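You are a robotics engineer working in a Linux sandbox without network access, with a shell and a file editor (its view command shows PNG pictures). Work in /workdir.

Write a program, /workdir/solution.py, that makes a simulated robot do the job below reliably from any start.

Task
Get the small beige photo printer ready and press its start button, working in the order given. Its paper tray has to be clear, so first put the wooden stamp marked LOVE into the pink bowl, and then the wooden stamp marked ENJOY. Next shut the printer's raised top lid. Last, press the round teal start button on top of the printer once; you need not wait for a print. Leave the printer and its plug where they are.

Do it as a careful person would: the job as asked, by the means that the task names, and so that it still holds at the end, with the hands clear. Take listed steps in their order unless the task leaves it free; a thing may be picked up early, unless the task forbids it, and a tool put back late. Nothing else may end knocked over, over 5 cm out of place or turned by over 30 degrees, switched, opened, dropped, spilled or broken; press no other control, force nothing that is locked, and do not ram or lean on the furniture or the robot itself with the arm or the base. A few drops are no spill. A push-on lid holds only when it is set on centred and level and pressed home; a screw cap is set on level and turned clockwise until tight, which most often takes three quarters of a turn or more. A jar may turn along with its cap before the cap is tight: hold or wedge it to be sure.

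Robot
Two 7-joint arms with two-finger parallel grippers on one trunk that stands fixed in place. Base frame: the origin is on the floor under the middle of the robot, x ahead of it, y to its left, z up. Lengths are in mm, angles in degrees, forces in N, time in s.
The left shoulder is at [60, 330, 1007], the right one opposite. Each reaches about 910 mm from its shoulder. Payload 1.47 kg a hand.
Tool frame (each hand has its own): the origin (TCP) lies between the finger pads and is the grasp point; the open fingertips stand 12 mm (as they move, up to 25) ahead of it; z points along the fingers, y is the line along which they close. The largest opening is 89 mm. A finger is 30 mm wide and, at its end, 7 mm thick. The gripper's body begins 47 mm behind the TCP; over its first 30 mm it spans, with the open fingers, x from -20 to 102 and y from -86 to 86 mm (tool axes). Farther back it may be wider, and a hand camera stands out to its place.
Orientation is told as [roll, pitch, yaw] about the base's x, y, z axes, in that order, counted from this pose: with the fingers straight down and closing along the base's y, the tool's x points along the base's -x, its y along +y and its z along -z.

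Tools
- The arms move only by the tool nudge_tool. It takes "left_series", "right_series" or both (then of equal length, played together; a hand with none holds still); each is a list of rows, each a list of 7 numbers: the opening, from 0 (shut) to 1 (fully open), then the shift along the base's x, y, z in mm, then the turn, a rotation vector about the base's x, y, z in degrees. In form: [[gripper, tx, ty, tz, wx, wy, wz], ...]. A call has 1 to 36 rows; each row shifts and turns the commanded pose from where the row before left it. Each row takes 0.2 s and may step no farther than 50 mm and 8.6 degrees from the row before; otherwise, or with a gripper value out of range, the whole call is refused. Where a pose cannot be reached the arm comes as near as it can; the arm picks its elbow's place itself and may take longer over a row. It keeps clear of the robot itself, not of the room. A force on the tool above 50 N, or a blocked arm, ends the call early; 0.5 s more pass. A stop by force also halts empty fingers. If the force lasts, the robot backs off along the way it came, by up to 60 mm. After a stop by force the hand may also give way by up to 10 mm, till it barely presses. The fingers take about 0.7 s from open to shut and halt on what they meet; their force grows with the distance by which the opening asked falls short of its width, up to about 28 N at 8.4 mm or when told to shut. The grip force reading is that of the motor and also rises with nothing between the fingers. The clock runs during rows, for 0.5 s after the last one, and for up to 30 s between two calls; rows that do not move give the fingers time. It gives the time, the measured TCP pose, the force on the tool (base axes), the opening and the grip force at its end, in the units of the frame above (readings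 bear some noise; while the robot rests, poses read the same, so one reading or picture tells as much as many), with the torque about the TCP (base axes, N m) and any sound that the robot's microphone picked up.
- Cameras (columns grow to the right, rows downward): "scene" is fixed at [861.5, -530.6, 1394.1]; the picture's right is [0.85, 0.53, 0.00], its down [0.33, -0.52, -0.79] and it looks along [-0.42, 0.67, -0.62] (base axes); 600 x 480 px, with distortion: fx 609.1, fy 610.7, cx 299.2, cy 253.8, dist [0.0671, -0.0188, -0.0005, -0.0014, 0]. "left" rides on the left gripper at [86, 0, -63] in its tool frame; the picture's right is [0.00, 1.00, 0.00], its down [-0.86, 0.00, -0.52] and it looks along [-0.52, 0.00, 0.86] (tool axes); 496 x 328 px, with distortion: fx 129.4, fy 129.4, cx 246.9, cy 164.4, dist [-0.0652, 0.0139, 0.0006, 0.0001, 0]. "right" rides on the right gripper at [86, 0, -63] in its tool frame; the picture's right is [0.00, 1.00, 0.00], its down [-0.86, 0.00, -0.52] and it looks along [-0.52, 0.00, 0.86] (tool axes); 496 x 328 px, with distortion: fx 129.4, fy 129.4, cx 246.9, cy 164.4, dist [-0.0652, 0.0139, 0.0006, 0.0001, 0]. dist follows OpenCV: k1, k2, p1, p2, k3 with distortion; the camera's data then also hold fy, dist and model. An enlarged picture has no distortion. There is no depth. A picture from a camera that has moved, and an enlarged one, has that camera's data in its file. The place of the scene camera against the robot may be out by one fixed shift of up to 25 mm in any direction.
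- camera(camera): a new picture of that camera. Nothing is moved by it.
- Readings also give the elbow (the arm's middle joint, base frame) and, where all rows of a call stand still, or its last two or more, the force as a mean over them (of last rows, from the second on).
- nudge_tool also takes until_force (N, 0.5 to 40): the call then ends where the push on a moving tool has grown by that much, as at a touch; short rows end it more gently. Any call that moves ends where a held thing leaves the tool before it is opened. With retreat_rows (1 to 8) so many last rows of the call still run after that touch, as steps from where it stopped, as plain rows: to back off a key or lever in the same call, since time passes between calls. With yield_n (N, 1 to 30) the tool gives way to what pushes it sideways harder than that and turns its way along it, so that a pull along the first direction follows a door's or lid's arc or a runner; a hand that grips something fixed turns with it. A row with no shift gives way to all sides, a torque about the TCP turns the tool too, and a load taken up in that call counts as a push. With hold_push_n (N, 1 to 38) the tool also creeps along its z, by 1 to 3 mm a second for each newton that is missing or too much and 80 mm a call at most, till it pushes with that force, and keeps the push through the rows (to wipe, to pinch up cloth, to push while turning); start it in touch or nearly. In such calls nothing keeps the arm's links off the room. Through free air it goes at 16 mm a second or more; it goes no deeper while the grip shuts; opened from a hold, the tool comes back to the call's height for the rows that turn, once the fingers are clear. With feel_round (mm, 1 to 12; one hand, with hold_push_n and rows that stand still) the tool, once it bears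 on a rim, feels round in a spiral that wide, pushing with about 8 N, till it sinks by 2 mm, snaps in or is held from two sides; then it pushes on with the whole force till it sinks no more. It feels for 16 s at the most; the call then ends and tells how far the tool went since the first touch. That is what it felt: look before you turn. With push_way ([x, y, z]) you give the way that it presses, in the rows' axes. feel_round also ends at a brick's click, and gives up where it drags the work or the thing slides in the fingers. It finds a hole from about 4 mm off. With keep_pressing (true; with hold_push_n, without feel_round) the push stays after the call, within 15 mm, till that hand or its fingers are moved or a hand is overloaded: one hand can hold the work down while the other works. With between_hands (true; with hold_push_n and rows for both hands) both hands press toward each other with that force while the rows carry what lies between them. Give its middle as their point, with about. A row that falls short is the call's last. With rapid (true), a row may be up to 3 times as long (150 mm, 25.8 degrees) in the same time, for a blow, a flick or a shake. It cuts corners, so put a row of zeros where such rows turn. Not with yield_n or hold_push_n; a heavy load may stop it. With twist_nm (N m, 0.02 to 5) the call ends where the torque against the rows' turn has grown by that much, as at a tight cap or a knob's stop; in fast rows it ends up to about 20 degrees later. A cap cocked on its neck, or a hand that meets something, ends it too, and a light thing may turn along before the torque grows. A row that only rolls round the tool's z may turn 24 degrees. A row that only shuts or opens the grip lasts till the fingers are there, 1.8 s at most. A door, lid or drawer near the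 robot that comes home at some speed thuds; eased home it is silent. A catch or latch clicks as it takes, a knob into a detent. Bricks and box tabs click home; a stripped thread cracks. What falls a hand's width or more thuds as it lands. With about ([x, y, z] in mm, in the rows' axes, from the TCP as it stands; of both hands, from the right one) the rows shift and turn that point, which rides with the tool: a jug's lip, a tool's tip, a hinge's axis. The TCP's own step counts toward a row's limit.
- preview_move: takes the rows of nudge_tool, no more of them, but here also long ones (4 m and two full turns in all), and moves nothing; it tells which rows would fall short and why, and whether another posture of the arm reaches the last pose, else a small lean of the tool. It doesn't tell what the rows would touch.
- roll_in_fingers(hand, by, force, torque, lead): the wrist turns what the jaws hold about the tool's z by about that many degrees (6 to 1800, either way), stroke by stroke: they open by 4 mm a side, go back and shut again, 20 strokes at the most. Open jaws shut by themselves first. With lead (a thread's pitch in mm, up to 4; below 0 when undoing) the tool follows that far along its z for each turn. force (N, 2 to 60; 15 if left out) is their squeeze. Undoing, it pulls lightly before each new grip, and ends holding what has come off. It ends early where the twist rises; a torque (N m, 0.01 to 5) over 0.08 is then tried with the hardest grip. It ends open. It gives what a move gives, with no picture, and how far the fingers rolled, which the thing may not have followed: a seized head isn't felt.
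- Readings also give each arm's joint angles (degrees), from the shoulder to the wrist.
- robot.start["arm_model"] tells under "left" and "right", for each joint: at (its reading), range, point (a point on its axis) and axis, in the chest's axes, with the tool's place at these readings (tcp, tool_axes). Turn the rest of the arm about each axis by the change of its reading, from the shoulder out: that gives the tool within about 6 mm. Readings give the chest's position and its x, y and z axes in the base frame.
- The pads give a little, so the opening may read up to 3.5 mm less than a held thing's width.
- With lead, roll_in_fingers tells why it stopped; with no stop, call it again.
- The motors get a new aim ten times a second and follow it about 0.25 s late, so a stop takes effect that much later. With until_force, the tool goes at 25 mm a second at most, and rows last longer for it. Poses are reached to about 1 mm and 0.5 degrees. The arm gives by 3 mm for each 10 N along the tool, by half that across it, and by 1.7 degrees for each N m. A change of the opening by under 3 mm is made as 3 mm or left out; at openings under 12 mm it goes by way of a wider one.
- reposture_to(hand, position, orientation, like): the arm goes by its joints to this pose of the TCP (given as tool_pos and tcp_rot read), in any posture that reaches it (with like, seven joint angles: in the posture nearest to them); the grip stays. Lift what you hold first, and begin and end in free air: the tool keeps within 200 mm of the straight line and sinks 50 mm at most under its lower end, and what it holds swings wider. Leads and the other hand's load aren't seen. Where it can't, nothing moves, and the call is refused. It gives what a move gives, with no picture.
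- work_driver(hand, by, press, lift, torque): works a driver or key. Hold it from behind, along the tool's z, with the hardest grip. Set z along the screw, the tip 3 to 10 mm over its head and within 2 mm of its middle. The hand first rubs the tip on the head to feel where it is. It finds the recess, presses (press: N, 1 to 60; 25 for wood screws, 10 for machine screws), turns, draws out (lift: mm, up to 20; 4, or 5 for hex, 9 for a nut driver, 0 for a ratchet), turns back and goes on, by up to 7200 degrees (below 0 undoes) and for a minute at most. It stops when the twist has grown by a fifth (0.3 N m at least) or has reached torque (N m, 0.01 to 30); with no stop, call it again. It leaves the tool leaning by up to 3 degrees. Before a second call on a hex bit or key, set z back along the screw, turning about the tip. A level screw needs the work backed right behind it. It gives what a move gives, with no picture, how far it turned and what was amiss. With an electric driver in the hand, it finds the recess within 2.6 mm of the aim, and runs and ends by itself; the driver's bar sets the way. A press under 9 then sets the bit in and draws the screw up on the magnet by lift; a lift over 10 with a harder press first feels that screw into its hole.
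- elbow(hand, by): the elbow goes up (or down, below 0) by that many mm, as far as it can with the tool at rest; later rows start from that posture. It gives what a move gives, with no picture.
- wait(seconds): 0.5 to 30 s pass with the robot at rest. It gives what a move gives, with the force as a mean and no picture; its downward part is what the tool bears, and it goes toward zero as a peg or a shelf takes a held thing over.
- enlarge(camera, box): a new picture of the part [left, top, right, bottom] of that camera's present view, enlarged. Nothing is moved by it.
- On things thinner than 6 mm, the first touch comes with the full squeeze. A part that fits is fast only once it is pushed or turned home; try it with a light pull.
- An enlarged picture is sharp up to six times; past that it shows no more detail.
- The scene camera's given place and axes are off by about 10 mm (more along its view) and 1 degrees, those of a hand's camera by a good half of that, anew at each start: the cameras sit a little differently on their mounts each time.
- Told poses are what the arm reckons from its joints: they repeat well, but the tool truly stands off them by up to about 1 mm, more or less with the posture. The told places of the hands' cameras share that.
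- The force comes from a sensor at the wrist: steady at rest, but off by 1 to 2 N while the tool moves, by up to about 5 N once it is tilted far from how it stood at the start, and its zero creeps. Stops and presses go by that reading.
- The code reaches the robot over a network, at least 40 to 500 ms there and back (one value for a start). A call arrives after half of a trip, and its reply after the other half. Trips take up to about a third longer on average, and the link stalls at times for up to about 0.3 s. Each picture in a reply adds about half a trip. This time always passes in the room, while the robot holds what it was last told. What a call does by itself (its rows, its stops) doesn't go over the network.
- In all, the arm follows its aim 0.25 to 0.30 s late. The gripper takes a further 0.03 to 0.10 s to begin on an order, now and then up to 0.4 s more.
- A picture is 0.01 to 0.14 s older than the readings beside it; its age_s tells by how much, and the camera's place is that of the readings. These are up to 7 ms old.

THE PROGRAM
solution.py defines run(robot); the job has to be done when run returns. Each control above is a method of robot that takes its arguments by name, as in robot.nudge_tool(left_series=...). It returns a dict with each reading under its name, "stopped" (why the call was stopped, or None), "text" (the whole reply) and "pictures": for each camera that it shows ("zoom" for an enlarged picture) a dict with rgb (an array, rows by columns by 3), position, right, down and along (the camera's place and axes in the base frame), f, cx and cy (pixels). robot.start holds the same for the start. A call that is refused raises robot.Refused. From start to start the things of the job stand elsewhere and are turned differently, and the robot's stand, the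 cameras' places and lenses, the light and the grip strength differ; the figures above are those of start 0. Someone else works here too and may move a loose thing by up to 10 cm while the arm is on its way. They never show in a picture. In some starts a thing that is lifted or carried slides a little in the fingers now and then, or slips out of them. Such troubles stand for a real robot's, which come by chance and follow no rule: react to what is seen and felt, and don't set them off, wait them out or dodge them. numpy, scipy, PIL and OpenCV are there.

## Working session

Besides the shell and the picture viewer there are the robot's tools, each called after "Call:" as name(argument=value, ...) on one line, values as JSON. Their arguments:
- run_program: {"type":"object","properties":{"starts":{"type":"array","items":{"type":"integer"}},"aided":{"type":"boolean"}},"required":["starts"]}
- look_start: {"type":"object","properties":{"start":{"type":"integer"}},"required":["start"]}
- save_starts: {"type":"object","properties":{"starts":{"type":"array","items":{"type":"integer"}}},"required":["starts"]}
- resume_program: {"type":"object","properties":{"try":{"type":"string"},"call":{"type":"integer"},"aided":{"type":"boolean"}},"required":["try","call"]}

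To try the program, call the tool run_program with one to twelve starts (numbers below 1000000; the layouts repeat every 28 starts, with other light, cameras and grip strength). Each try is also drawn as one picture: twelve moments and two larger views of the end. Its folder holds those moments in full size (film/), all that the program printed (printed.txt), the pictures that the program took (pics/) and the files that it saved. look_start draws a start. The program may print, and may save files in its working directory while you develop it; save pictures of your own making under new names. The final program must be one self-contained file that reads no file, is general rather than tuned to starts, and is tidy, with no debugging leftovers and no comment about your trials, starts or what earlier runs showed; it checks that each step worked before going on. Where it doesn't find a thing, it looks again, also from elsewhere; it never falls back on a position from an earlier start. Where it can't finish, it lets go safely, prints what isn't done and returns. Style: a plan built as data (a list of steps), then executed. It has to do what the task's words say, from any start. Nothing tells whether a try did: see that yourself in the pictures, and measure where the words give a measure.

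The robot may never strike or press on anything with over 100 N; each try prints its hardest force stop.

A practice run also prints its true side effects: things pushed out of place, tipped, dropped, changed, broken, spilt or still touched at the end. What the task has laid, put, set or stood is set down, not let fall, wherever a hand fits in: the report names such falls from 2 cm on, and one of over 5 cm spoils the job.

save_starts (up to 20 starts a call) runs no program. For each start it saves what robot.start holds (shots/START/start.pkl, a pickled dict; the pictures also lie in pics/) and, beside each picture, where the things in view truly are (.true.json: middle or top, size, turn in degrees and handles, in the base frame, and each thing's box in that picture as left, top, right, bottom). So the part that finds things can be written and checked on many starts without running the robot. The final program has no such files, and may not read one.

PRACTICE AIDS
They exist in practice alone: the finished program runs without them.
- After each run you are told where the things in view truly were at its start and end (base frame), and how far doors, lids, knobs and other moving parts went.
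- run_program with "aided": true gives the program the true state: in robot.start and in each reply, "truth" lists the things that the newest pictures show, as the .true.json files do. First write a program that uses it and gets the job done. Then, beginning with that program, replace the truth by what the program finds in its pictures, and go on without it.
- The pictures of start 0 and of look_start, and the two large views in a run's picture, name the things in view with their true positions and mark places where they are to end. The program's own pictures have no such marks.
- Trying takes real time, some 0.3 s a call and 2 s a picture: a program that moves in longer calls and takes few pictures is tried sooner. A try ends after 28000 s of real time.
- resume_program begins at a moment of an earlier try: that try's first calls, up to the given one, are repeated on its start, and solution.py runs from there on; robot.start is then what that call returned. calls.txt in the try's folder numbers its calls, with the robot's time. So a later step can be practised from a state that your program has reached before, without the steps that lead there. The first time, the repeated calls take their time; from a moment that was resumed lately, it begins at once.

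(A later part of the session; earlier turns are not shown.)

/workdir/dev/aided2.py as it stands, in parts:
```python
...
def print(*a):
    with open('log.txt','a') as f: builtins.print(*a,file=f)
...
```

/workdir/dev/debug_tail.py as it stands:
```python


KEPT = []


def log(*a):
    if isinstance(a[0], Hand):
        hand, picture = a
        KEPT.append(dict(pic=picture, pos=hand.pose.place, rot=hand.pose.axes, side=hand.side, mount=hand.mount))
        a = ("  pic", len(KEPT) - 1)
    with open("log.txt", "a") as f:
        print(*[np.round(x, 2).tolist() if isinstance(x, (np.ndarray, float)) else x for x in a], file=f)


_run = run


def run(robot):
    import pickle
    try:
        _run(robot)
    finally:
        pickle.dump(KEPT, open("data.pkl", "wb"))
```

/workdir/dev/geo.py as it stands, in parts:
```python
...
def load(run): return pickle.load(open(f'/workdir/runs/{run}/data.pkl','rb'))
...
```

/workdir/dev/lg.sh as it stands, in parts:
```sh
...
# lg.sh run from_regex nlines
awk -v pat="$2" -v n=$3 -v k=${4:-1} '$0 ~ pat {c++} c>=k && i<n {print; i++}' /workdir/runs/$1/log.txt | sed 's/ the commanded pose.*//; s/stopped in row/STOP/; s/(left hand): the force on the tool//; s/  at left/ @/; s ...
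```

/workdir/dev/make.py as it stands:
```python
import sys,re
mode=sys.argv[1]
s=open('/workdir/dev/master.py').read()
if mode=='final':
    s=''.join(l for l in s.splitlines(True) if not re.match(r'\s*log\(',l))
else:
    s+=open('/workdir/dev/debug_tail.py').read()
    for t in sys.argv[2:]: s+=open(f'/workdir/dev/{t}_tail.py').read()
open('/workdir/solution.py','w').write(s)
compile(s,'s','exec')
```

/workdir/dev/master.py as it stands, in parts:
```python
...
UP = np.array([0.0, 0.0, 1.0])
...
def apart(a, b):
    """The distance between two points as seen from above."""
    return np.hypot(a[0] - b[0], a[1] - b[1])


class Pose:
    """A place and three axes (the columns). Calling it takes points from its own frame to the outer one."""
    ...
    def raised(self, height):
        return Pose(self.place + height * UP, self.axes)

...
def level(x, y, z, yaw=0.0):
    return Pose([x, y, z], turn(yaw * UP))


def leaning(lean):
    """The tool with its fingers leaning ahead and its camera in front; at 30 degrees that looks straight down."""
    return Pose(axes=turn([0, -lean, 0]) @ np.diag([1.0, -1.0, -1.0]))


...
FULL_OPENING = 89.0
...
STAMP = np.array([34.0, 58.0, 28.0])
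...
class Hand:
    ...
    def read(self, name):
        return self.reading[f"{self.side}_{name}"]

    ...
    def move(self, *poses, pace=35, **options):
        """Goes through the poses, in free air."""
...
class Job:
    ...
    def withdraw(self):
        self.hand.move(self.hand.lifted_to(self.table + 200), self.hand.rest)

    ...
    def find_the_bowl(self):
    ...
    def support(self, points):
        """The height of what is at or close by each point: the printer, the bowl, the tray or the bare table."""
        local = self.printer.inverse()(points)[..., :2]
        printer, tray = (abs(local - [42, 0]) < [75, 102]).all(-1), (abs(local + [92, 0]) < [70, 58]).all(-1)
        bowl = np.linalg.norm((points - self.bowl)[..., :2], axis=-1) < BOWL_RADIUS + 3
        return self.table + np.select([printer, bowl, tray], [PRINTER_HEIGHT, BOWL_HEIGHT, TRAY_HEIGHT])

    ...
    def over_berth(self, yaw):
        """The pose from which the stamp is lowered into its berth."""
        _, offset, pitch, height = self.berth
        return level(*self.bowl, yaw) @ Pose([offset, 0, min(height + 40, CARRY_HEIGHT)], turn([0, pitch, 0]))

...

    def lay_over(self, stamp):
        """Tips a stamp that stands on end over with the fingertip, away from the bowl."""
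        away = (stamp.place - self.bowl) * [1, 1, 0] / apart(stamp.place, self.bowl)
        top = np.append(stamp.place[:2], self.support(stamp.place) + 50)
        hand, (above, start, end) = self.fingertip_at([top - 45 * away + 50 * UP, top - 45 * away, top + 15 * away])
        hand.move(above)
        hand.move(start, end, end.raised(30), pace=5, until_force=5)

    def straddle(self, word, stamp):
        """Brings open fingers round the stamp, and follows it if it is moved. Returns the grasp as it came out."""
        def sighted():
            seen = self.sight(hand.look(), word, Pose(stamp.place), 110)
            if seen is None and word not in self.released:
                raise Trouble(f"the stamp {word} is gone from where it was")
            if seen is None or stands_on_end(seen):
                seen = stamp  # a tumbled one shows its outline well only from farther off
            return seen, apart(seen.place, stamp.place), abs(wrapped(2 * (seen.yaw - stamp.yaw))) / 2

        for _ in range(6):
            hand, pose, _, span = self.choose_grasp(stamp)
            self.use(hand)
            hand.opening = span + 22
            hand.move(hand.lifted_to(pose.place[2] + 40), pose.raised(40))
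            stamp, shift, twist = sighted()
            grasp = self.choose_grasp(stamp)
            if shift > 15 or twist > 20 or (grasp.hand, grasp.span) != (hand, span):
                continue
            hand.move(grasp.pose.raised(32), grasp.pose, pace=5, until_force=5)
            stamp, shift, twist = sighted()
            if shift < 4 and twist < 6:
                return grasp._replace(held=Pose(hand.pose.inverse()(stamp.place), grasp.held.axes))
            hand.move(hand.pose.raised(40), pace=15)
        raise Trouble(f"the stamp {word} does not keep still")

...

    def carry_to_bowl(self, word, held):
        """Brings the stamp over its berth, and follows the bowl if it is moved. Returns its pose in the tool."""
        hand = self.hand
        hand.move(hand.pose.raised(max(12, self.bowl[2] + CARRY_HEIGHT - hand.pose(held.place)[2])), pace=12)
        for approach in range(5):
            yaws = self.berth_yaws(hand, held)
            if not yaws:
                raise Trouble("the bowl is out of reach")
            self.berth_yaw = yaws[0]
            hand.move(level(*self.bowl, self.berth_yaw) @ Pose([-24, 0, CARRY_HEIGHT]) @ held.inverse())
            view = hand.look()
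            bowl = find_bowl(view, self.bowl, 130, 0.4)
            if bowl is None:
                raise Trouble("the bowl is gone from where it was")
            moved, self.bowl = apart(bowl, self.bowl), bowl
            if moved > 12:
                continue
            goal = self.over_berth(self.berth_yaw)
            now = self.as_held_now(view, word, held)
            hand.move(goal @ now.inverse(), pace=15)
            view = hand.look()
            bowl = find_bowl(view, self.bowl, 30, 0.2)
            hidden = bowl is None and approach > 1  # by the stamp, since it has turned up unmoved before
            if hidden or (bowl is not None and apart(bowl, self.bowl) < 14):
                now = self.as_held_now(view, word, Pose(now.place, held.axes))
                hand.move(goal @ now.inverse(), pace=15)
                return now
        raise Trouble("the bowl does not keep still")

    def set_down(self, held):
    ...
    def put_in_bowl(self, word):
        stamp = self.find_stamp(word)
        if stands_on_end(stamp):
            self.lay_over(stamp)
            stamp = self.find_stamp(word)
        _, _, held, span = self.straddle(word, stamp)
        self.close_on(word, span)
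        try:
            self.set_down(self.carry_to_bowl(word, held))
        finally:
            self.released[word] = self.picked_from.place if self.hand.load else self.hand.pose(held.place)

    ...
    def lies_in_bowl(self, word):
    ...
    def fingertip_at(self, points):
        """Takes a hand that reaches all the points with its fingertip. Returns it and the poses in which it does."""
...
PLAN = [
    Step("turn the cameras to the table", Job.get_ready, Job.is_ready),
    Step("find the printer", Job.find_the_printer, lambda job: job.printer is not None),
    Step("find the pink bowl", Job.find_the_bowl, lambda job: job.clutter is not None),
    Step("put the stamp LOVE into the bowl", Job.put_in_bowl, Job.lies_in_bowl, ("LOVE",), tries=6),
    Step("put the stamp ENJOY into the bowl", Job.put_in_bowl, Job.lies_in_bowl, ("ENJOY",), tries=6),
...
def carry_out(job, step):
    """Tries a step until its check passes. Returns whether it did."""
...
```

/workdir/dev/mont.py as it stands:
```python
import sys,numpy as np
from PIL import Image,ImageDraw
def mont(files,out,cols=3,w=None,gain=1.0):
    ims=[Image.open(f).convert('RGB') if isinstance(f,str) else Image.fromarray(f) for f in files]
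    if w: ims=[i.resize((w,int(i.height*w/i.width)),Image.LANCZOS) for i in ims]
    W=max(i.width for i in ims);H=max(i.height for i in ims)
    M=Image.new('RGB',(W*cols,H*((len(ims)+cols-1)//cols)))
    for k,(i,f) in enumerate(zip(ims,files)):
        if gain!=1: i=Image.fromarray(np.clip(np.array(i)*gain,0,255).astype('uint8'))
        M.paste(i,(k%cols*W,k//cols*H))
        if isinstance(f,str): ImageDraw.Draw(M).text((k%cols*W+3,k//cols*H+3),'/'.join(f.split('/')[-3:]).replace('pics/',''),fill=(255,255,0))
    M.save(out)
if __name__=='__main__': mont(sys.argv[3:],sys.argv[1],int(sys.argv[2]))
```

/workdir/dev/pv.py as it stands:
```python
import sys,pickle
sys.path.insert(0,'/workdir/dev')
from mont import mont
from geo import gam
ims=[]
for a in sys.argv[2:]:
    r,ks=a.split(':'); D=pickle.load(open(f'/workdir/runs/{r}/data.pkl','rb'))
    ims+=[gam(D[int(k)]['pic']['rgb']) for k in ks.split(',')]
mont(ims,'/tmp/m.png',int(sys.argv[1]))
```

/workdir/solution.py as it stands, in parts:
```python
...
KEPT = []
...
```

View /tmp/m.png

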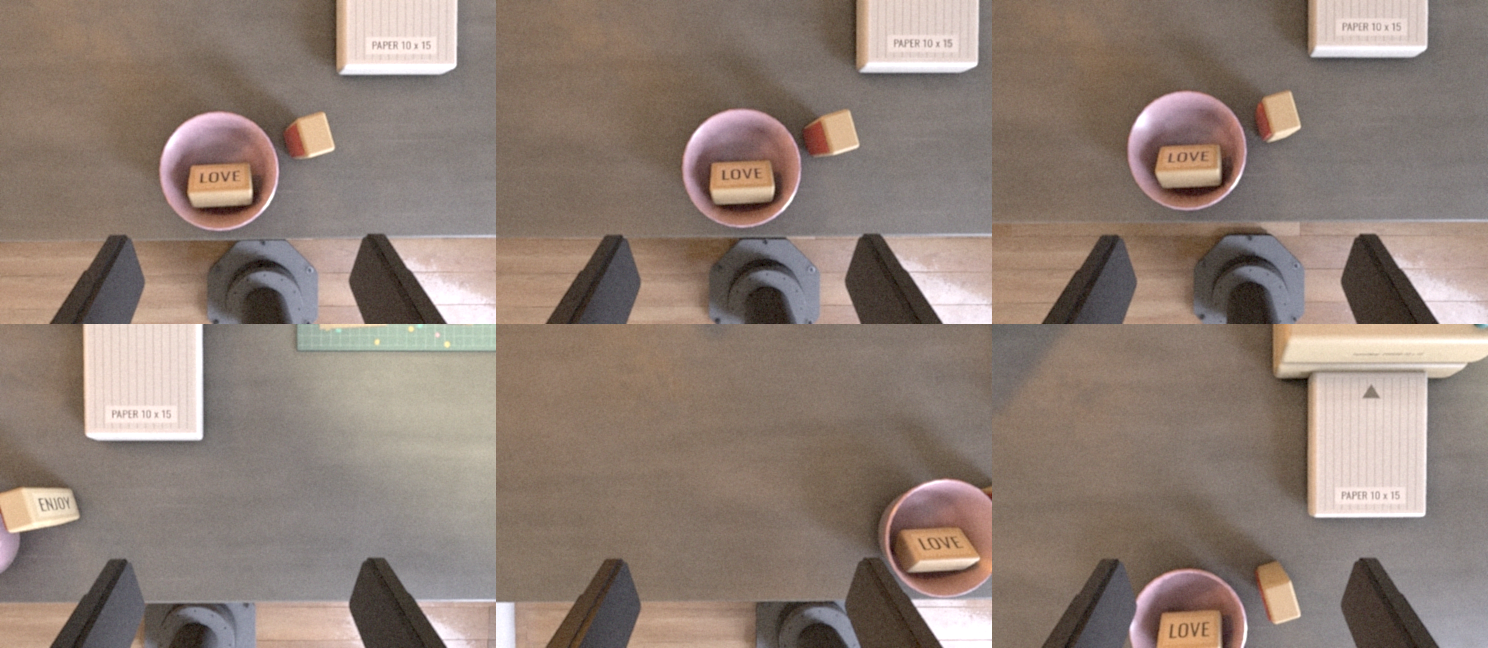

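```bash
cd /workdir && python3 - <<'E'
p='dev/master.py'
s=open(p).read()
def between(a,b,new):
    global s
    i=s.index(a); j=s.index(b,i)
    s=s[:i]+new+s[j:]
between('    def lay_over(','    def straddle(','''    def lay_over(self, stamp):
        """Tips a stamp that stands on end over with the fingertip: where there is room, and toward the printer."""
        def cost(way):
            return self.support(stamp.place + 60 * way), apart(stamp.place + way, self.printer.place)

        way = min([sign * stamp.axes[:, axis] for axis in (0, 2) for sign in (1, -1)], key=cost)
        top = np.append(stamp.place[:2], self.support(stamp.place) + 50)
        hand, (above, start, end) = self.fingertip_at([top - 45 * way + 50 * UP, top - 45 * way, top + 15 * way])
        hand.move(above)
        hand.move(start, end, end.raised(30), pace=5, until_force=5)

''')
open(p,'w').write(s)
E
python3 dev/make.py debug near
```

```text
(no output)
```

Call:
run_program(starts=[308,318,336,346,348,341,345,353])

```text
start 308: the program ran to its end; ended at 116 s after 63 calls; force stops 0; side effects: none; picture: runs/019_start308/film.png
truly, at the start (base frame, mm): love stamp middle [640.0, -80.0, 799.0], turned -90.0 degrees; pink bead bowl middle [516.0, 95.0, 780.0], turned -46.0 degrees; enjoy stamp middle [695.0, -80.0, 799.0], turned -90.0 degrees; printer lid middle [839.0, -80.0, 859.0], turned to 44.7 degrees (shut 0.0, open 100.0); print key middle [776.0, -142.0, 831.0], slid to -0.0 (shut 0.0, open 3.0)
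truly, at the end (base frame, mm): love stamp middle [502.0, 95.0, 784.0], turned -87.0 degrees; pink bead bowl middle [516.0, 95.0, 780.0], turned -46.0 degrees; enjoy stamp middle [534.0, 97.0, 796.0], turned 94.0 degrees; printer lid middle [839.0, -80.0, 859.0], turned to 44.6 degrees (shut 0.0, open 100.0); print key middle [776.0, -142.0, 831.0], slid to -0.0 (shut 0.0, open 3.0)
truly, parts that move: printer lid turns from 0 (shut) to 100 (open) degrees: 44.7 at the start, 44.6 to 44.7 on the way, 44.6 at the end; print key slides from 0 (shut) to 3 (open) mm: -0 at the start, -0 to -0 on the way, -0 at the end; pink page turns from 0 (shut) to 186 (open) degrees: 10.6 at the start, 10.6 to 10.6 on the way, 10.6 at the end; teal page turns from 0 (shut) to 182 (open) degrees: 6.8 at the start, 6.8 to 6.8 on the way, 6.8 at the end; gold dotted page turns from 0 (shut) to 178 (open) degrees: 3.2 at the start, 3.2 to 3.2 on the way, 3.2 at the end; album cover turns from 0 (shut) to 194 (open) degrees: 139.3 at the start, 139.3 to 139.3 on the way, 139.3 at the end
Trying to put the stamp ENJOY into the bowl: the stamp slipped out of the fingers.
Done.

start 318: the program ran to its end; ended at 125 s after 63 calls; force stops 0; side effects: none; picture: runs/019_start318/film.png
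truly, at the start (base frame, mm): love stamp middle [640.0, -80.0, 799.0], turned -90.0 degrees; pink bead bowl middle [538.0, 126.0, 780.0], turned 27.0 degrees; enjoy stamp middle [695.0, -80.0, 799.0], turned -90.0 degrees; printer lid middle [839.0, -80.0, 859.0], turned to 44.7 degrees (shut 0.0, open 100.0); print key middle [776.0, -142.0, 831.0], slid to -0.0 (shut 0.0, open 3.0)
truly, at the end (base frame, mm): love stamp middle [527.0, 132.0, 784.0], turned -113.0 degrees; pink bead bowl middle [539.0, 126.0, 780.0], turned 27.0 degrees; enjoy stamp middle [555.0, 119.0, 796.0], turned -113.0 degrees; printer lid middle [839.0, -80.0, 859.0], turned to 44.6 degrees (shut 0.0, open 100.0); print key middle [776.0, -142.0, 831.0], slid to -0.0 (shut 0.0, open 3.0)
truly, parts that move: printer lid turns from 0 (shut) to 100 (open) degrees: 44.7 at the start, 44.6 to 44.7 on the way, 44.6 at the end; print key slides from 0 (shut) to 3 (open) mm: -0 at the start, -0 to -0 on the way, -0 at the end; pink page turns from 0 (shut) to 186 (open) degrees: 10.6 at the start, 10.6 to 10.6 on the way, 10.6 at the end; teal page turns from 0 (shut) to 182 (open) degrees: 6.8 at the start, 6.8 to 6.8 on the way, 6.8 at the end; gold dotted page turns from 0 (shut) to 178 (open) degrees: 3.2 at the start, 3.2 to 3.2 on the way, 3.2 at the end; album cover turns from 0 (shut) to 194 (open) degrees: 139.3 at the start, 139.3 to 139.3 on the way, 139.3 at the end
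Trying to put the stamp ENJOY into the bowl: the stamp slipped out of the fingers.
Done.

start 336: the program ran to its end; ended at 92 s after 43 calls; force stops 0; side effects: enjoy stamp was let fall 4 cm into its place; picture: runs/019_start336/film.png
truly, at the start (base frame, mm): love stamp middle [640.0, -80.0, 799.0], turned -90.0 degrees; pink bead bowl middle [516.0, 95.0, 780.0], turned -46.0 degrees; enjoy stamp middle [695.0, -80.0, 799.0], turned -90.0 degrees; printer lid middle [839.0, -80.0, 859.0], turned to 44.7 degrees (shut 0.0, open 100.0); print key middle [776.0, -142.0, 831.0], slid to -0.0 (shut 0.0, open 3.0)
truly, at the end (base frame, mm): love stamp middle [500.0, 97.0, 784.0], turned -98.0 degrees; pink bead bowl middle [516.0, 95.0, 780.0], turned -46.0 degrees; enjoy stamp middle [533.0, 81.0, 799.0], turned -121.0 degrees; printer lid middle [839.0, -80.0, 859.0], turned to 44.5 degrees (shut 0.0, open 100.0); print key middle [776.0, -142.0, 831.0], slid to -0.0 (shut 0.0, open 3.0)
truly, parts that move: printer lid turns from 0 (shut) to 100 (open) degrees: 44.7 at the start, 44.5 to 44.7 on the way, 44.5 at the end; print key slides from 0 (shut) to 3 (open) mm: -0 at the start, -0 to -0 on the way, -0 at the end; pink page turns from 0 (shut) to 186 (open) degrees: 10.6 at the start, 10.6 to 10.6 on the way, 10.6 at the end; teal page turns from 0 (shut) to 182 (open) degrees: 6.8 at the start, 6.8 to 6.8 on the way, 6.8 at the end; gold dotted page turns from 0 (shut) to 178 (open) degrees: 3.2 at the start, 3.2 to 3.2 on the way, 3.2 at the end; album cover turns from 0 (shut) to 194 (open) degrees: 139.3 at the start, 139.3 to 139.3 on the way, 139.3 at the end
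Trying to put the stamp ENJOY into the bowl: the stamp slipped out of the fingers.
Done.

start 346: the program ran to its end; ended at 115 s after 63 calls; force stops 0; side effects: none; picture: runs/019_start346/film.png
truly, at the start (base frame, mm): love stamp middle [640.0, -80.0, 799.0], turned -90.0 degrees; pink bead bowl middle [538.0, 126.0, 780.0], turned 27.0 degrees; enjoy stamp middle [695.0, -80.0, 799.0], turned -90.0 degrees; printer lid middle [839.0, -80.0, 859.0], turned to 44.7 degrees (shut 0.0, open 100.0); print key middle [776.0, -142.0, 831.0], slid to -0.0 (shut 0.0, open 3.0)
truly, at the end (base frame, mm): love stamp middle [526.0, 129.0, 784.0], turned -103.0 degrees; pink bead bowl middle [538.0, 126.0, 780.0], turned 28.0 degrees; enjoy stamp middle [555.0, 122.0, 794.0], turned -102.0 degrees; printer lid middle [839.0, -80.0, 859.0], turned to 44.6 degrees (shut 0.0, open 100.0); print key middle [776.0, -142.0, 831.0], slid to -0.0 (shut 0.0, open 3.0)
truly, parts that move: printer lid turns from 0 (shut) to 100 (open) degrees: 44.7 at the start, 44.6 to 44.7 on the way, 44.6 at the end; print key slides from 0 (shut) to 3 (open) mm: -0 at the start, -0 to -0 on the way, -0 at the end; pink page turns from 0 (shut) to 186 (open) degrees: 10.6 at the start, 10.6 to 10.6 on the way, 10.6 at the end; teal page turns from 0 (shut) to 182 (open) degrees: 6.8 at the start, 6.8 to 6.8 on the way, 6.8 at the end; gold dotted page turns from 0 (shut) to 178 (open) degrees: 3.2 at the start, 3.2 to 3.2 on the way, 3.2 at the end; album cover turns from 0 (shut) to 194 (open) degrees: 139.3 at the start, 139.3 to 139.3 on the way, 139.3 at the end
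Trying to put the stamp ENJOY into the bowl: the stamp slipped out of the fingers.
Done.

start 348: the program ran to its end; ended at 85 s after 43 calls; force stops 0; side effects: enjoy stamp was let fall 4 cm into its place; picture: runs/019_start348/film.png
truly, at the start (base frame, mm): love stamp middle [640.0, -80.0, 799.0], turned -90.0 degrees; pink bead bowl middle [664.0, 90.0, 780.0], turned -4.0 degrees; enjoy stamp middle [695.0, -80.0, 799.0], turned -90.0 degrees; printer lid middle [839.0, -80.0, 859.0], turned to 44.7 degrees (shut 0.0, open 100.0); print key middle [776.0, -142.0, 831.0], slid to -0.0 (shut 0.0, open 3.0)
truly, at the end (base frame, mm): love stamp middle [664.0, 105.0, 784.0], turned 178.0 degrees; pink bead bowl middle [664.0, 90.0, 780.0], turned -5.0 degrees; enjoy stamp middle [670.0, 70.0, 798.0], turned -166.0 degrees; printer lid middle [839.0, -80.0, 859.0], turned to 44.6 degrees (shut 0.0, open 100.0); print key middle [776.0, -142.0, 831.0], slid to -0.0 (shut 0.0, open 3.0)
truly, parts that move: printer lid turns from 0 (shut) to 100 (open) degrees: 44.7 at the start, 44.6 to 44.7 on the way, 44.6 at the end; print key slides from 0 (shut) to 3 (open) mm: -0 at the start, -0 to -0 on the way, -0 at the end; pink page turns from 0 (shut) to 186 (open) degrees: 10.6 at the start, 10.6 to 10.6 on the way, 10.6 at the end; teal page turns from 0 (shut) to 182 (open) degrees: 6.8 at the start, 6.8 to 6.8 on the way, 6.8 at the end; album cover turns from 0 (shut) to 194 (open) degrees: 139.3 at the start, 139.3 to 139.3 on the way, 139.3 at the end; gold dotted page turns from 0 (shut) to 178 (open) degrees: 3.2 at the start, 3.2 to 3.2 on the way, 3.2 at the end
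Trying to put the stamp ENJOY into the bowl: the stamp slipped out of the fingers.
Done.

start 341: the program ran to its end; ended at 82 s after 45 calls; force stops 0; side effects: enjoy stamp was let fall 4 cm into its place; picture: runs/019_start341/film.png
truly, at the start (base frame, mm): love stamp middle [640.0, -130.0, 799.0], turned -90.0 degrees; pink bead bowl middle [505.0, -62.0, 780.0], turned 64.0 degrees; enjoy stamp middle [695.0, -130.0, 799.0], turned -90.0 degrees; printer lid middle [839.0, -130.0, 859.0], turned to 44.7 degrees (shut 0.0, open 100.0); print key middle [776.0, -192.0, 831.0], slid to -0.0 (shut 0.0, open 3.0); blank chipboard tag middle [788.0, -340.0, 764.0], turned -87.0 degrees; blank chipboard tag middle [792.0, -435.0, 764.0], turned -92.0 degrees
truly, at the end (base frame, mm): love stamp middle [493.0, -61.0, 784.0], turned -90.0 degrees; pink bead bowl middle [505.0, -62.0, 780.0], turned 64.0 degrees; enjoy stamp middle [527.0, -64.0, 797.0], turned -92.0 degrees; printer lid middle [839.0, -130.0, 859.0], turned to 44.5 degrees (shut 0.0, open 100.0); print key middle [776.0, -192.0, 831.0], slid to -0.0 (shut 0.0, open 3.0)
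truly, parts that move: printer lid turns from 0 (shut) to 100 (open) degrees: 44.7 at the start, 44.5 to 44.7 on the way, 44.5 at the end; print key slides from 0 (shut) to 3 (open) mm: -0 at the start, -0 to -0 on the way, -0 at the end; pink page turns from 0 (shut) to 186 (open) degrees: 10.6 at the start, 10.6 to 10.6 on the way, 10.6 at the end; teal page turns from 0 (shut) to 182 (open) degrees: 6.8 at the start, 6.8 to 6.8 on the way, 6.8 at the end; gold dotted page turns from 0 (shut) to 178 (open) degrees: 3.2 at the start, 3.2 to 3.2 on the way, 3.2 at the end
Trying to put the stamp ENJOY into the bowl: the stamp slipped out of the fingers.
Done.

start 345: the program ran to its end; ended at 115 s after 62 calls; force stops 0; side effects: none; picture: runs/019_start345/film.png
truly, at the start (base frame, mm): love stamp middle [590.0, -130.0, 799.0], turned -90.0 degrees; pink bead bowl middle [529.0, 57.0, 780.0], turned 124.0 degrees; enjoy stamp middle [645.0, -130.0, 799.0], turned -90.0 degrees; printer lid middle [789.0, -130.0, 859.0], turned to 44.7 degrees (shut 0.0, open 100.0); print key middle [726.0, -192.0, 831.0], slid to -0.0 (shut 0.0, open 3.0)
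truly, at the end (base frame, mm): love stamp middle [515.0, 59.0, 784.0], turned -100.0 degrees; pink bead bowl middle [529.0, 57.0, 780.0], turned 124.0 degrees; enjoy stamp middle [559.0, 51.0, 802.0], turned 170.0 degrees; printer lid middle [789.0, -130.0, 859.0], turned to 44.5 degrees (shut 0.0, open 100.0); print key middle [726.0, -192.0, 831.0], slid to -0.0 (shut 0.0, open 3.0)
truly, parts that move: printer lid turns from 0 (shut) to 100 (open) degrees: 44.7 at the start, 44.5 to 44.7 on the way, 44.5 at the end; print key slides from 0 (shut) to 3 (open) mm: -0 at the start, -0 to -0 on the way, -0 at the end; album cover turns from 0 (shut) to 194 (open) degrees: 139.3 at the start, 139.3 to 139.3 on the way, 139.3 at the end; pink page turns from 0 (shut) to 186 (open) degrees: 10.6 at the start, 10.6 to 10.6 on the way, 10.6 at the end; teal page turns from 0 (shut) to 182 (open) degrees: 6.8 at the start, 6.8 to 6.8 on the way, 6.8 at the end; gold dotted page turns from 0 (shut) to 178 (open) degrees: 3.2 at the start, 3.2 to 3.2 on the way, 3.2 at the end
Trying to put the stamp ENJOY into the bowl: the stamp slipped out of the fingers.
Done.

start 353: the program ran to its end; ended at 161 s after 76 calls; force stops 0; side effects: none; picture: runs/019_start353/film.png
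truly, at the start (base frame, mm): love stamp middle [640.0, -30.0, 799.0], turned -90.0 degrees; pink bead bowl middle [601.0, 320.0, 780.0], turned 82.0 degrees; enjoy stamp middle [695.0, -30.0, 799.0], turned -90.0 degrees; printer lid middle [839.0, -30.0, 859.0], turned to 44.7 degrees (shut 0.0, open 100.0); print key middle [776.0, -92.0, 831.0], slid to -0.0 (shut 0.0, open 3.0); photo printer middle [749.0, -30.0, 794.0], turned -90.0 degrees
truly, at the end (base frame, mm): love stamp middle [591.0, 327.0, 784.0], turned -132.0 degrees; pink bead bowl middle [601.0, 319.0, 780.0], turned 80.0 degrees; enjoy stamp middle [613.0, 307.0, 794.0], turned 47.0 degrees; printer lid middle [839.0, -30.0, 859.0], turned to 44.6 degrees (shut 0.0, open 100.0); print key middle [776.0, -92.0, 831.0], slid to -0.0 (shut 0.0, open 3.0)
truly, parts that move: printer lid turns from 0 (shut) to 100 (open) degrees: 44.7 at the start, 44.6 to 44.7 on the way, 44.6 at the end; print key slides from 0 (shut) to 3 (open) mm: -0 at the start, -0 to -0 on the way, -0 at the end; pink page turns from 0 (shut) to 186 (open) degrees: 10.6 at the start, 10.6 to 10.6 on the way, 10.6 at the end; teal page turns from 0 (shut) to 182 (open) degrees: 6.8 at the start, 6.8 to 6.8 on the way, 6.8 at the end; gold dotted page turns from 0 (shut) to 178 (open) degrees: 3.2 at the start, 3.2 to 3.2 on the way, 3.2 at the end; album cover turns from 0 (shut) to 194 (open) degrees: 139.3 at the start, 139.3 to 139.3 on the way, 139.3 at the end
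Trying to put the stamp ENJOY into the bowl: the stamp slipped out of the fingers.
Trying to put the stamp ENJOY into the bowl: the stamp slipped out of the fingers.
Done.
```

```bash
cd /workdir && python3 dev/pv.py 3 019_start345:$(python3 -c "
import pickle;n=len(pickle.load(open('runs/019_start345/data.pkl','rb')));print(','.join(str(i) for i in range(n-6,n)))"); grep -v "^flat\|^tilted\|pic" runs/019_start345/log.txt | tail -16 | cut -c1-120; head -48 runs/018_start308/calls.txt | tail -14 | cut -c1-100; grep -n "DROP" -A3 runs/018_start308/log.txt | cut -c1-100
```

```text
  at left 94.5 [556.8, -23.8, 856.5] [-1.0, 1.4, -0.8] 34.5  []
  at left 97.0 [494.2, 62.8, 856.3] [-0.9, 1.6, 0.1] 34.5  []
bowl [529.82, 56.44] 0.18 0.76
  at left 99.6 [549.8, 53.2, 859.5] [-0.4, 0.3, -1.0] 34.0  []
bowl [530.62, 56.23] 0.14 0.67
  at left 101.5 [549.7, 53.2, 860.4] [0.0, -0.3, -0.8] 34.0  []
  at left 104.3 [550.9, 53.4, 844.2] [0.3, -0.2, -0.1] 34.0 stopped in row 11 (left hand): the force on the tool changed
  at left 105.6 [550.6, 53.2, 844.2] [1.2, -0.1, 0.5] 34.0 stopped in row 3 (left hand): the force on the tool changed b
rest 19.02
  at left 106.8 [550.0, 53.6, 843.5] [0.2, -0.1, -0.1] 40.8  []
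  at left 108.4 [550.0, 53.4, 888.5] [0.2, -0.4, -0.4] 40.8  []
  at left 110.7 [487.9, 64.6, 892.9] [-0.8, 1.4, 0.3] 88.8  []
bowl [530.23, 56.78] 0.2 0.89
filling 3072 [1.55, -0.56, 0.0]
== take the hands clear
  at left 115.0 [379.9, 380.3, 1076.0] [-1.1, 1.3, 0.4] 88.8  []
35 61.4 s enlarge
36 62.9 s nudge_tool
37 64.5 s nudge_tool
38 68.0 s nudge_tool
39 68.9 s nudge_tool
40 70.5 s nudge_tool
41 72.3 s nudge_tool
42 72.3 s enlarge
43 74.3 s nudge_tool
44 74.4 s enlarge
45 79.5 s nudge_tool
46 79.6 s enlarge
47 85.1 s nudge_tool
48 85.2 s enlarge
66:DROPPED at [505.7, 72.1, 856.9]
67-  at left 68.9 [505.7, 72.1, 856.9] [0.1, 0.1, -0.2] 46.0  []
68-TROUBLE the stamp slipped out of the fingers
69-  at left 70.5 [506.2, 73.0, 909.8] [0.2, 0.0, -0.4] 46.0  []
```

View /tmp/m.png

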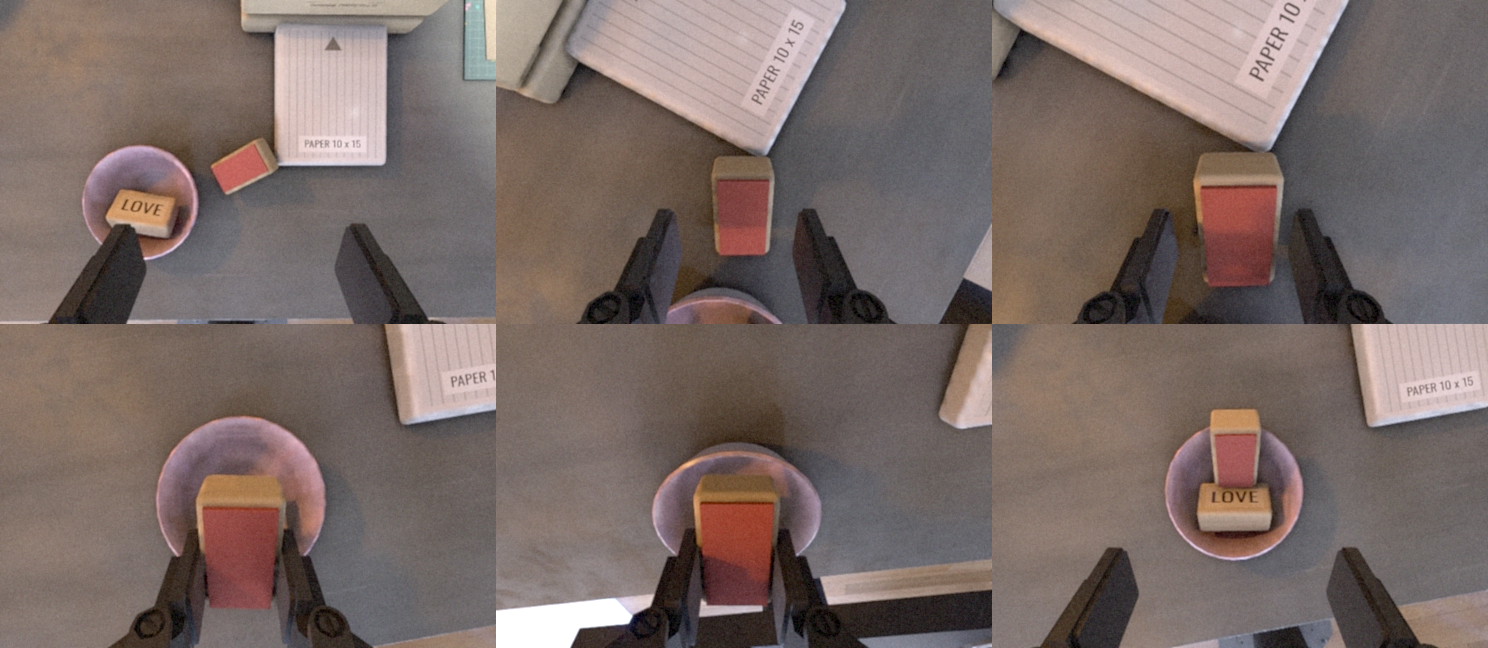

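```bash
cd /workdir && python3 - <<'E'
p='dev/master.py'
s=open(p).read()
def rep(a,b):
    global s
    assert s.count(a)==1,(a,s.count(a))
    s=s.replace(a,b)
rep('def carry_to_bowl(self, word, held):','def carry_to_bowl(self, word, held, span):')
rep('''            goal = self.over_berth(self.berth_yaw)
''','''            goal = self.over_berth(self.berth_yaw) @ Pose([(span - STAMP[1]) / 2, 0, 0])  # back, if held lengthwise
''')
rep('self.set_down(self.carry_to_bowl(word, held))','self.set_down(self.carry_to_bowl(word, held, span))')
open(p,'w').write(s)
E
cat > dev/res_tail.py <<'E'


def run(robot):
    import pickle
    job = Job(robot)
    job.printer, job.table, job.bowl = level(*STATE["printer"], 829), 760.0, np.array([*STATE["bowl"], 801.0])
    job.hand.opening = FULL_OPENING
    job.hand.move(level(500, 50, 1050) @ leaning(30))
    job.find_the_bowl()
    job.berth_yaw = STATE["yaw"]
    job.released["LOVE"] = job.bowl
    job.lies_in_bowl("LOVE")
    job.released["ENJOY"] = np.array([*STATE["released"], 836.0])
    try:
        print(carry_out(job, PLAN[4]))
        job.withdraw()
    finally:
        pickle.dump(KEPT, open("data.pkl", "wb"))


E
python3 dev/make.py debug res; echo 'STATE = dict(printer=(776, -80), bowl=(516, 95), yaw=3.0, released=(518, 72))' >> solution.py; grep -n "DROP" -A3 runs/018_start318/log.txt | cut -c1-100;  grep -E " (8[89]|9[0-3])\.[0-9] s" runs/018_start318/calls.txt; grep -n "DROP" -A3 runs/017_start292/log.txt | tail -4 | cut -c1-100;  grep -E " (6[0-4])\.[0-9] s" runs/017_start292/calls.txt
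```

```text
76:DROPPED at [529.1, 88.8, 855.1]
77-  at left 90.5 [529.1, 88.8, 855.1] [0.0, 0.7, 0.0] 46.0  []
78-TROUBLE the stamp slipped out of the fingers
79-  at left 92.2 [528.8, 88.7, 910.0] [-0.2, 1.4, 0.0] 46.0  []
45 89.6 s nudge_tool
46 90.5 s nudge_tool
47 92.2 s nudge_tool
55:DROPPED at [612.4, 72.4, 856.2]
56-  at left 61.0 [612.4, 72.4, 856.2] [-0.4, -0.2, -0.2] 45.9  []
57-TROUBLE the stamp slipped out of the fingers
58-  at left 62.6 [613.2, 72.5, 911.2] [-0.3, 0.1, 0.0] 45.9  []
33 60.1 s nudge_tool
34 61.0 s nudge_tool
35 62.6 s nudge_tool
36 64.2 s nudge_tool
37 64.4 s enlarge
```

Call:
resume_program(try="018_start308", call=40)

```text
start 308: the program ran to its end; ended at 421 s after 157 calls; force stops 0; side effects: none; picture: runs/020_start308/film.png
truly, at the start (base frame, mm): love stamp middle [640.0, -80.0, 799.0], turned -90.0 degrees; pink bead bowl middle [516.0, 95.0, 780.0], turned -46.0 degrees; enjoy stamp middle [695.0, -80.0, 799.0], turned -90.0 degrees; printer lid middle [839.0, -80.0, 859.0], turned to 44.7 degrees (shut 0.0, open 100.0); print key middle [776.0, -142.0, 831.0], slid to -0.0 (shut 0.0, open 3.0)
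truly, at the end (base frame, mm): love stamp middle [501.0, 95.0, 784.0], turned -87.0 degrees; pink bead bowl middle [516.0, 96.0, 780.0], turned -46.0 degrees; enjoy stamp middle [705.0, 2.0, 789.0], turned -90.0 degrees; printer lid middle [839.0, -80.0, 859.0], turned to 44.4 degrees (shut 0.0, open 100.0); print key middle [776.0, -142.0, 831.0], slid to -0.0 (shut 0.0, open 3.0)
truly, parts that move: printer lid turns from 0 (shut) to 100 (open) degrees: 44.7 at the start, 44.4 to 44.7 on the way, 44.4 at the end; print key slides from 0 (shut) to 3 (open) mm: -0 at the start, -0 to -0 on the way, -0 at the end; pink page turns from 0 (shut) to 186 (open) degrees: 10.6 at the start, 10.6 to 10.6 on the way, 10.6 at the end; teal page turns from 0 (shut) to 182 (open) degrees: 6.8 at the start, 6.8 to 6.8 on the way, 6.8 at the end; gold dotted page turns from 0 (shut) to 178 (open) degrees: 3.2 at the start, 3.2 to 3.2 on the way, 3.2 at the end; album cover turns from 0 (shut) to 194 (open) degrees: 139.3 at the start, 139.3 to 139.3 on the way, 139.3 at the end
Trying to put the stamp ENJOY into the bowl: the left hand was stopped on its way.
Trying to put the stamp ENJOY into the bowl: the left hand was stopped on its way.
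Trying to put the stamp ENJOY into the bowl: the stamp ENJOY is not to be seen.
Trying to put the stamp ENJOY into the bowl: the right hand was stopped on its way.
Trying to put the stamp ENJOY into the bowl: the fingers did not close squarely on the stamp ENJOY.
Trying to put the stamp ENJOY into the bowl: the left hand was stopped on its way.
False
```

```bash
cd /workdir && grep -v "^flat\|^tilted" runs/020_start308/log.txt | awk '!/^block/ || $NF>0.65' | sed 's/ the commanded pose.*//; s/stopped in row/STOP/; s/(left hand): the force on the tool//; s/  at left/ @/; s/ \[\]$//' | sed -n '/== put/,$p' | cut -c1-110 | head -48; python3 dev/pv.py 3 020_start308:3,4,5,6,7,8
```

```text
== put the stamp ENJOY into the bowl
 @ 78.0 [474.7, 72.2, 932.3] [0.0, -0.1, -0.5] 88.9 
  pic 3
block [548.6, 12.4, 791.0, 16.58, 38.74, 43.54] 0.82
 @ 83.2 [506.1, 11.8, 932.3] [0.3, -0.2, -0.5] 88.9 
  pic 4
block [546.73, 13.86, 791.0, 16.6, 39.74, 32.18] 0.91
 @ 85.9 [503.5, 1.1, 888.6] [-0.2, -0.3, -0.4] 0.0 
 @ 90.2 [535.7, 11.5, 840.4] [0.8, 0.1, -0.1] 0.0 STOP 19  changed by as much as was asked;
TROUBLE the left hand was stopped on its way
 @ 92.0 [535.4, 10.3, 909.6] [0.1, -0.1, -0.4] 0.0 
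 @ 94.8 [473.0, 92.9, 891.8] [-0.4, -0.4, -0.2] 88.9 
  pic 5
bowl [516.39, 95.42] 0.2 1.0
filling 2036 [-13.4, 0.35, 0.0]
== put the stamp ENJOY into the bowl
 @ 96.9 [474.8, 72.5, 932.5] [0.0, -0.6, -0.6] 88.9 
  pic 6
block [570.47, 18.43, 791.0, 107.81, 43.84, 41.89] 0.79
 @ 102.7 [527.5, 18.8, 931.6] [-0.5, -0.1, -0.4] 88.9 
  pic 7
block [567.37, 19.61, 791.0, 106.02, 32.12, 39.63] 0.89
 @ 105.5 [525.5, 7.3, 889.1] [-0.1, -0.3, 0.0] 0.0 
 @ 110.3 [564.6, 19.6, 839.0] [0.2, -0.1, -0.2] 0.0 STOP 21  changed by as much as was asked;
TROUBLE the left hand was stopped on its way
 @ 112.2 [564.6, 18.6, 910.2] [-0.2, -0.5, 0.0] 0.0 
 @ 114.6 [473.7, 93.6, 891.7] [0.2, -0.3, -0.3] 88.9 
  pic 8
bowl [516.12, 95.64] 0.21 1.0
filling 2028 [-13.21, 0.37, 0.0]
== put the stamp ENJOY into the bowl
 @ 116.7 [474.5, 71.7, 931.7] [0.0, -0.8, -0.5] 88.9 
  pic 9
block [599.37, 26.35, 791.0, 15.57, 49.48, 43.08] 0.66
 @ 122.2 [638.5, -80.7, 931.6] [-0.1, -0.4, -0.2] 88.9 
  pic 10
 @ 127.8 [473.2, 96.6, 932.7] [0.1, -0.4, -0.8] 88.9 
  pic 11
block [599.75, 25.89, 791.0, 18.82, 46.91, 49.74] 0.66
 @ 132.4 [457.1, 49.4, 931.7] [0.3, 0.0, -0.1] 88.9 
  pic 12
block [599.29, 26.07, 791.0, 101.31, 38.01, 55.54] 0.75
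 @ 138.1 [556.5, 26.8, 932.7] [0.1, 0.0, -0.1] 88.9 
  pic 13
block [596.31, 27.16, 791.0, 104.79, 31.98, 39.71] 0.93
 @ 140.9 [585.2, 69.9, 888.0] [0.1, -0.2, 0.1] 0.0 
 @ 147.5 [601.1, 13.2, 870.3] [0.2, -0.4, -0.7] 0.0 
 @ 149.9 [474.4, 72.4, 931.7] [0.0, -0.2, -0.4] 88.9 
```

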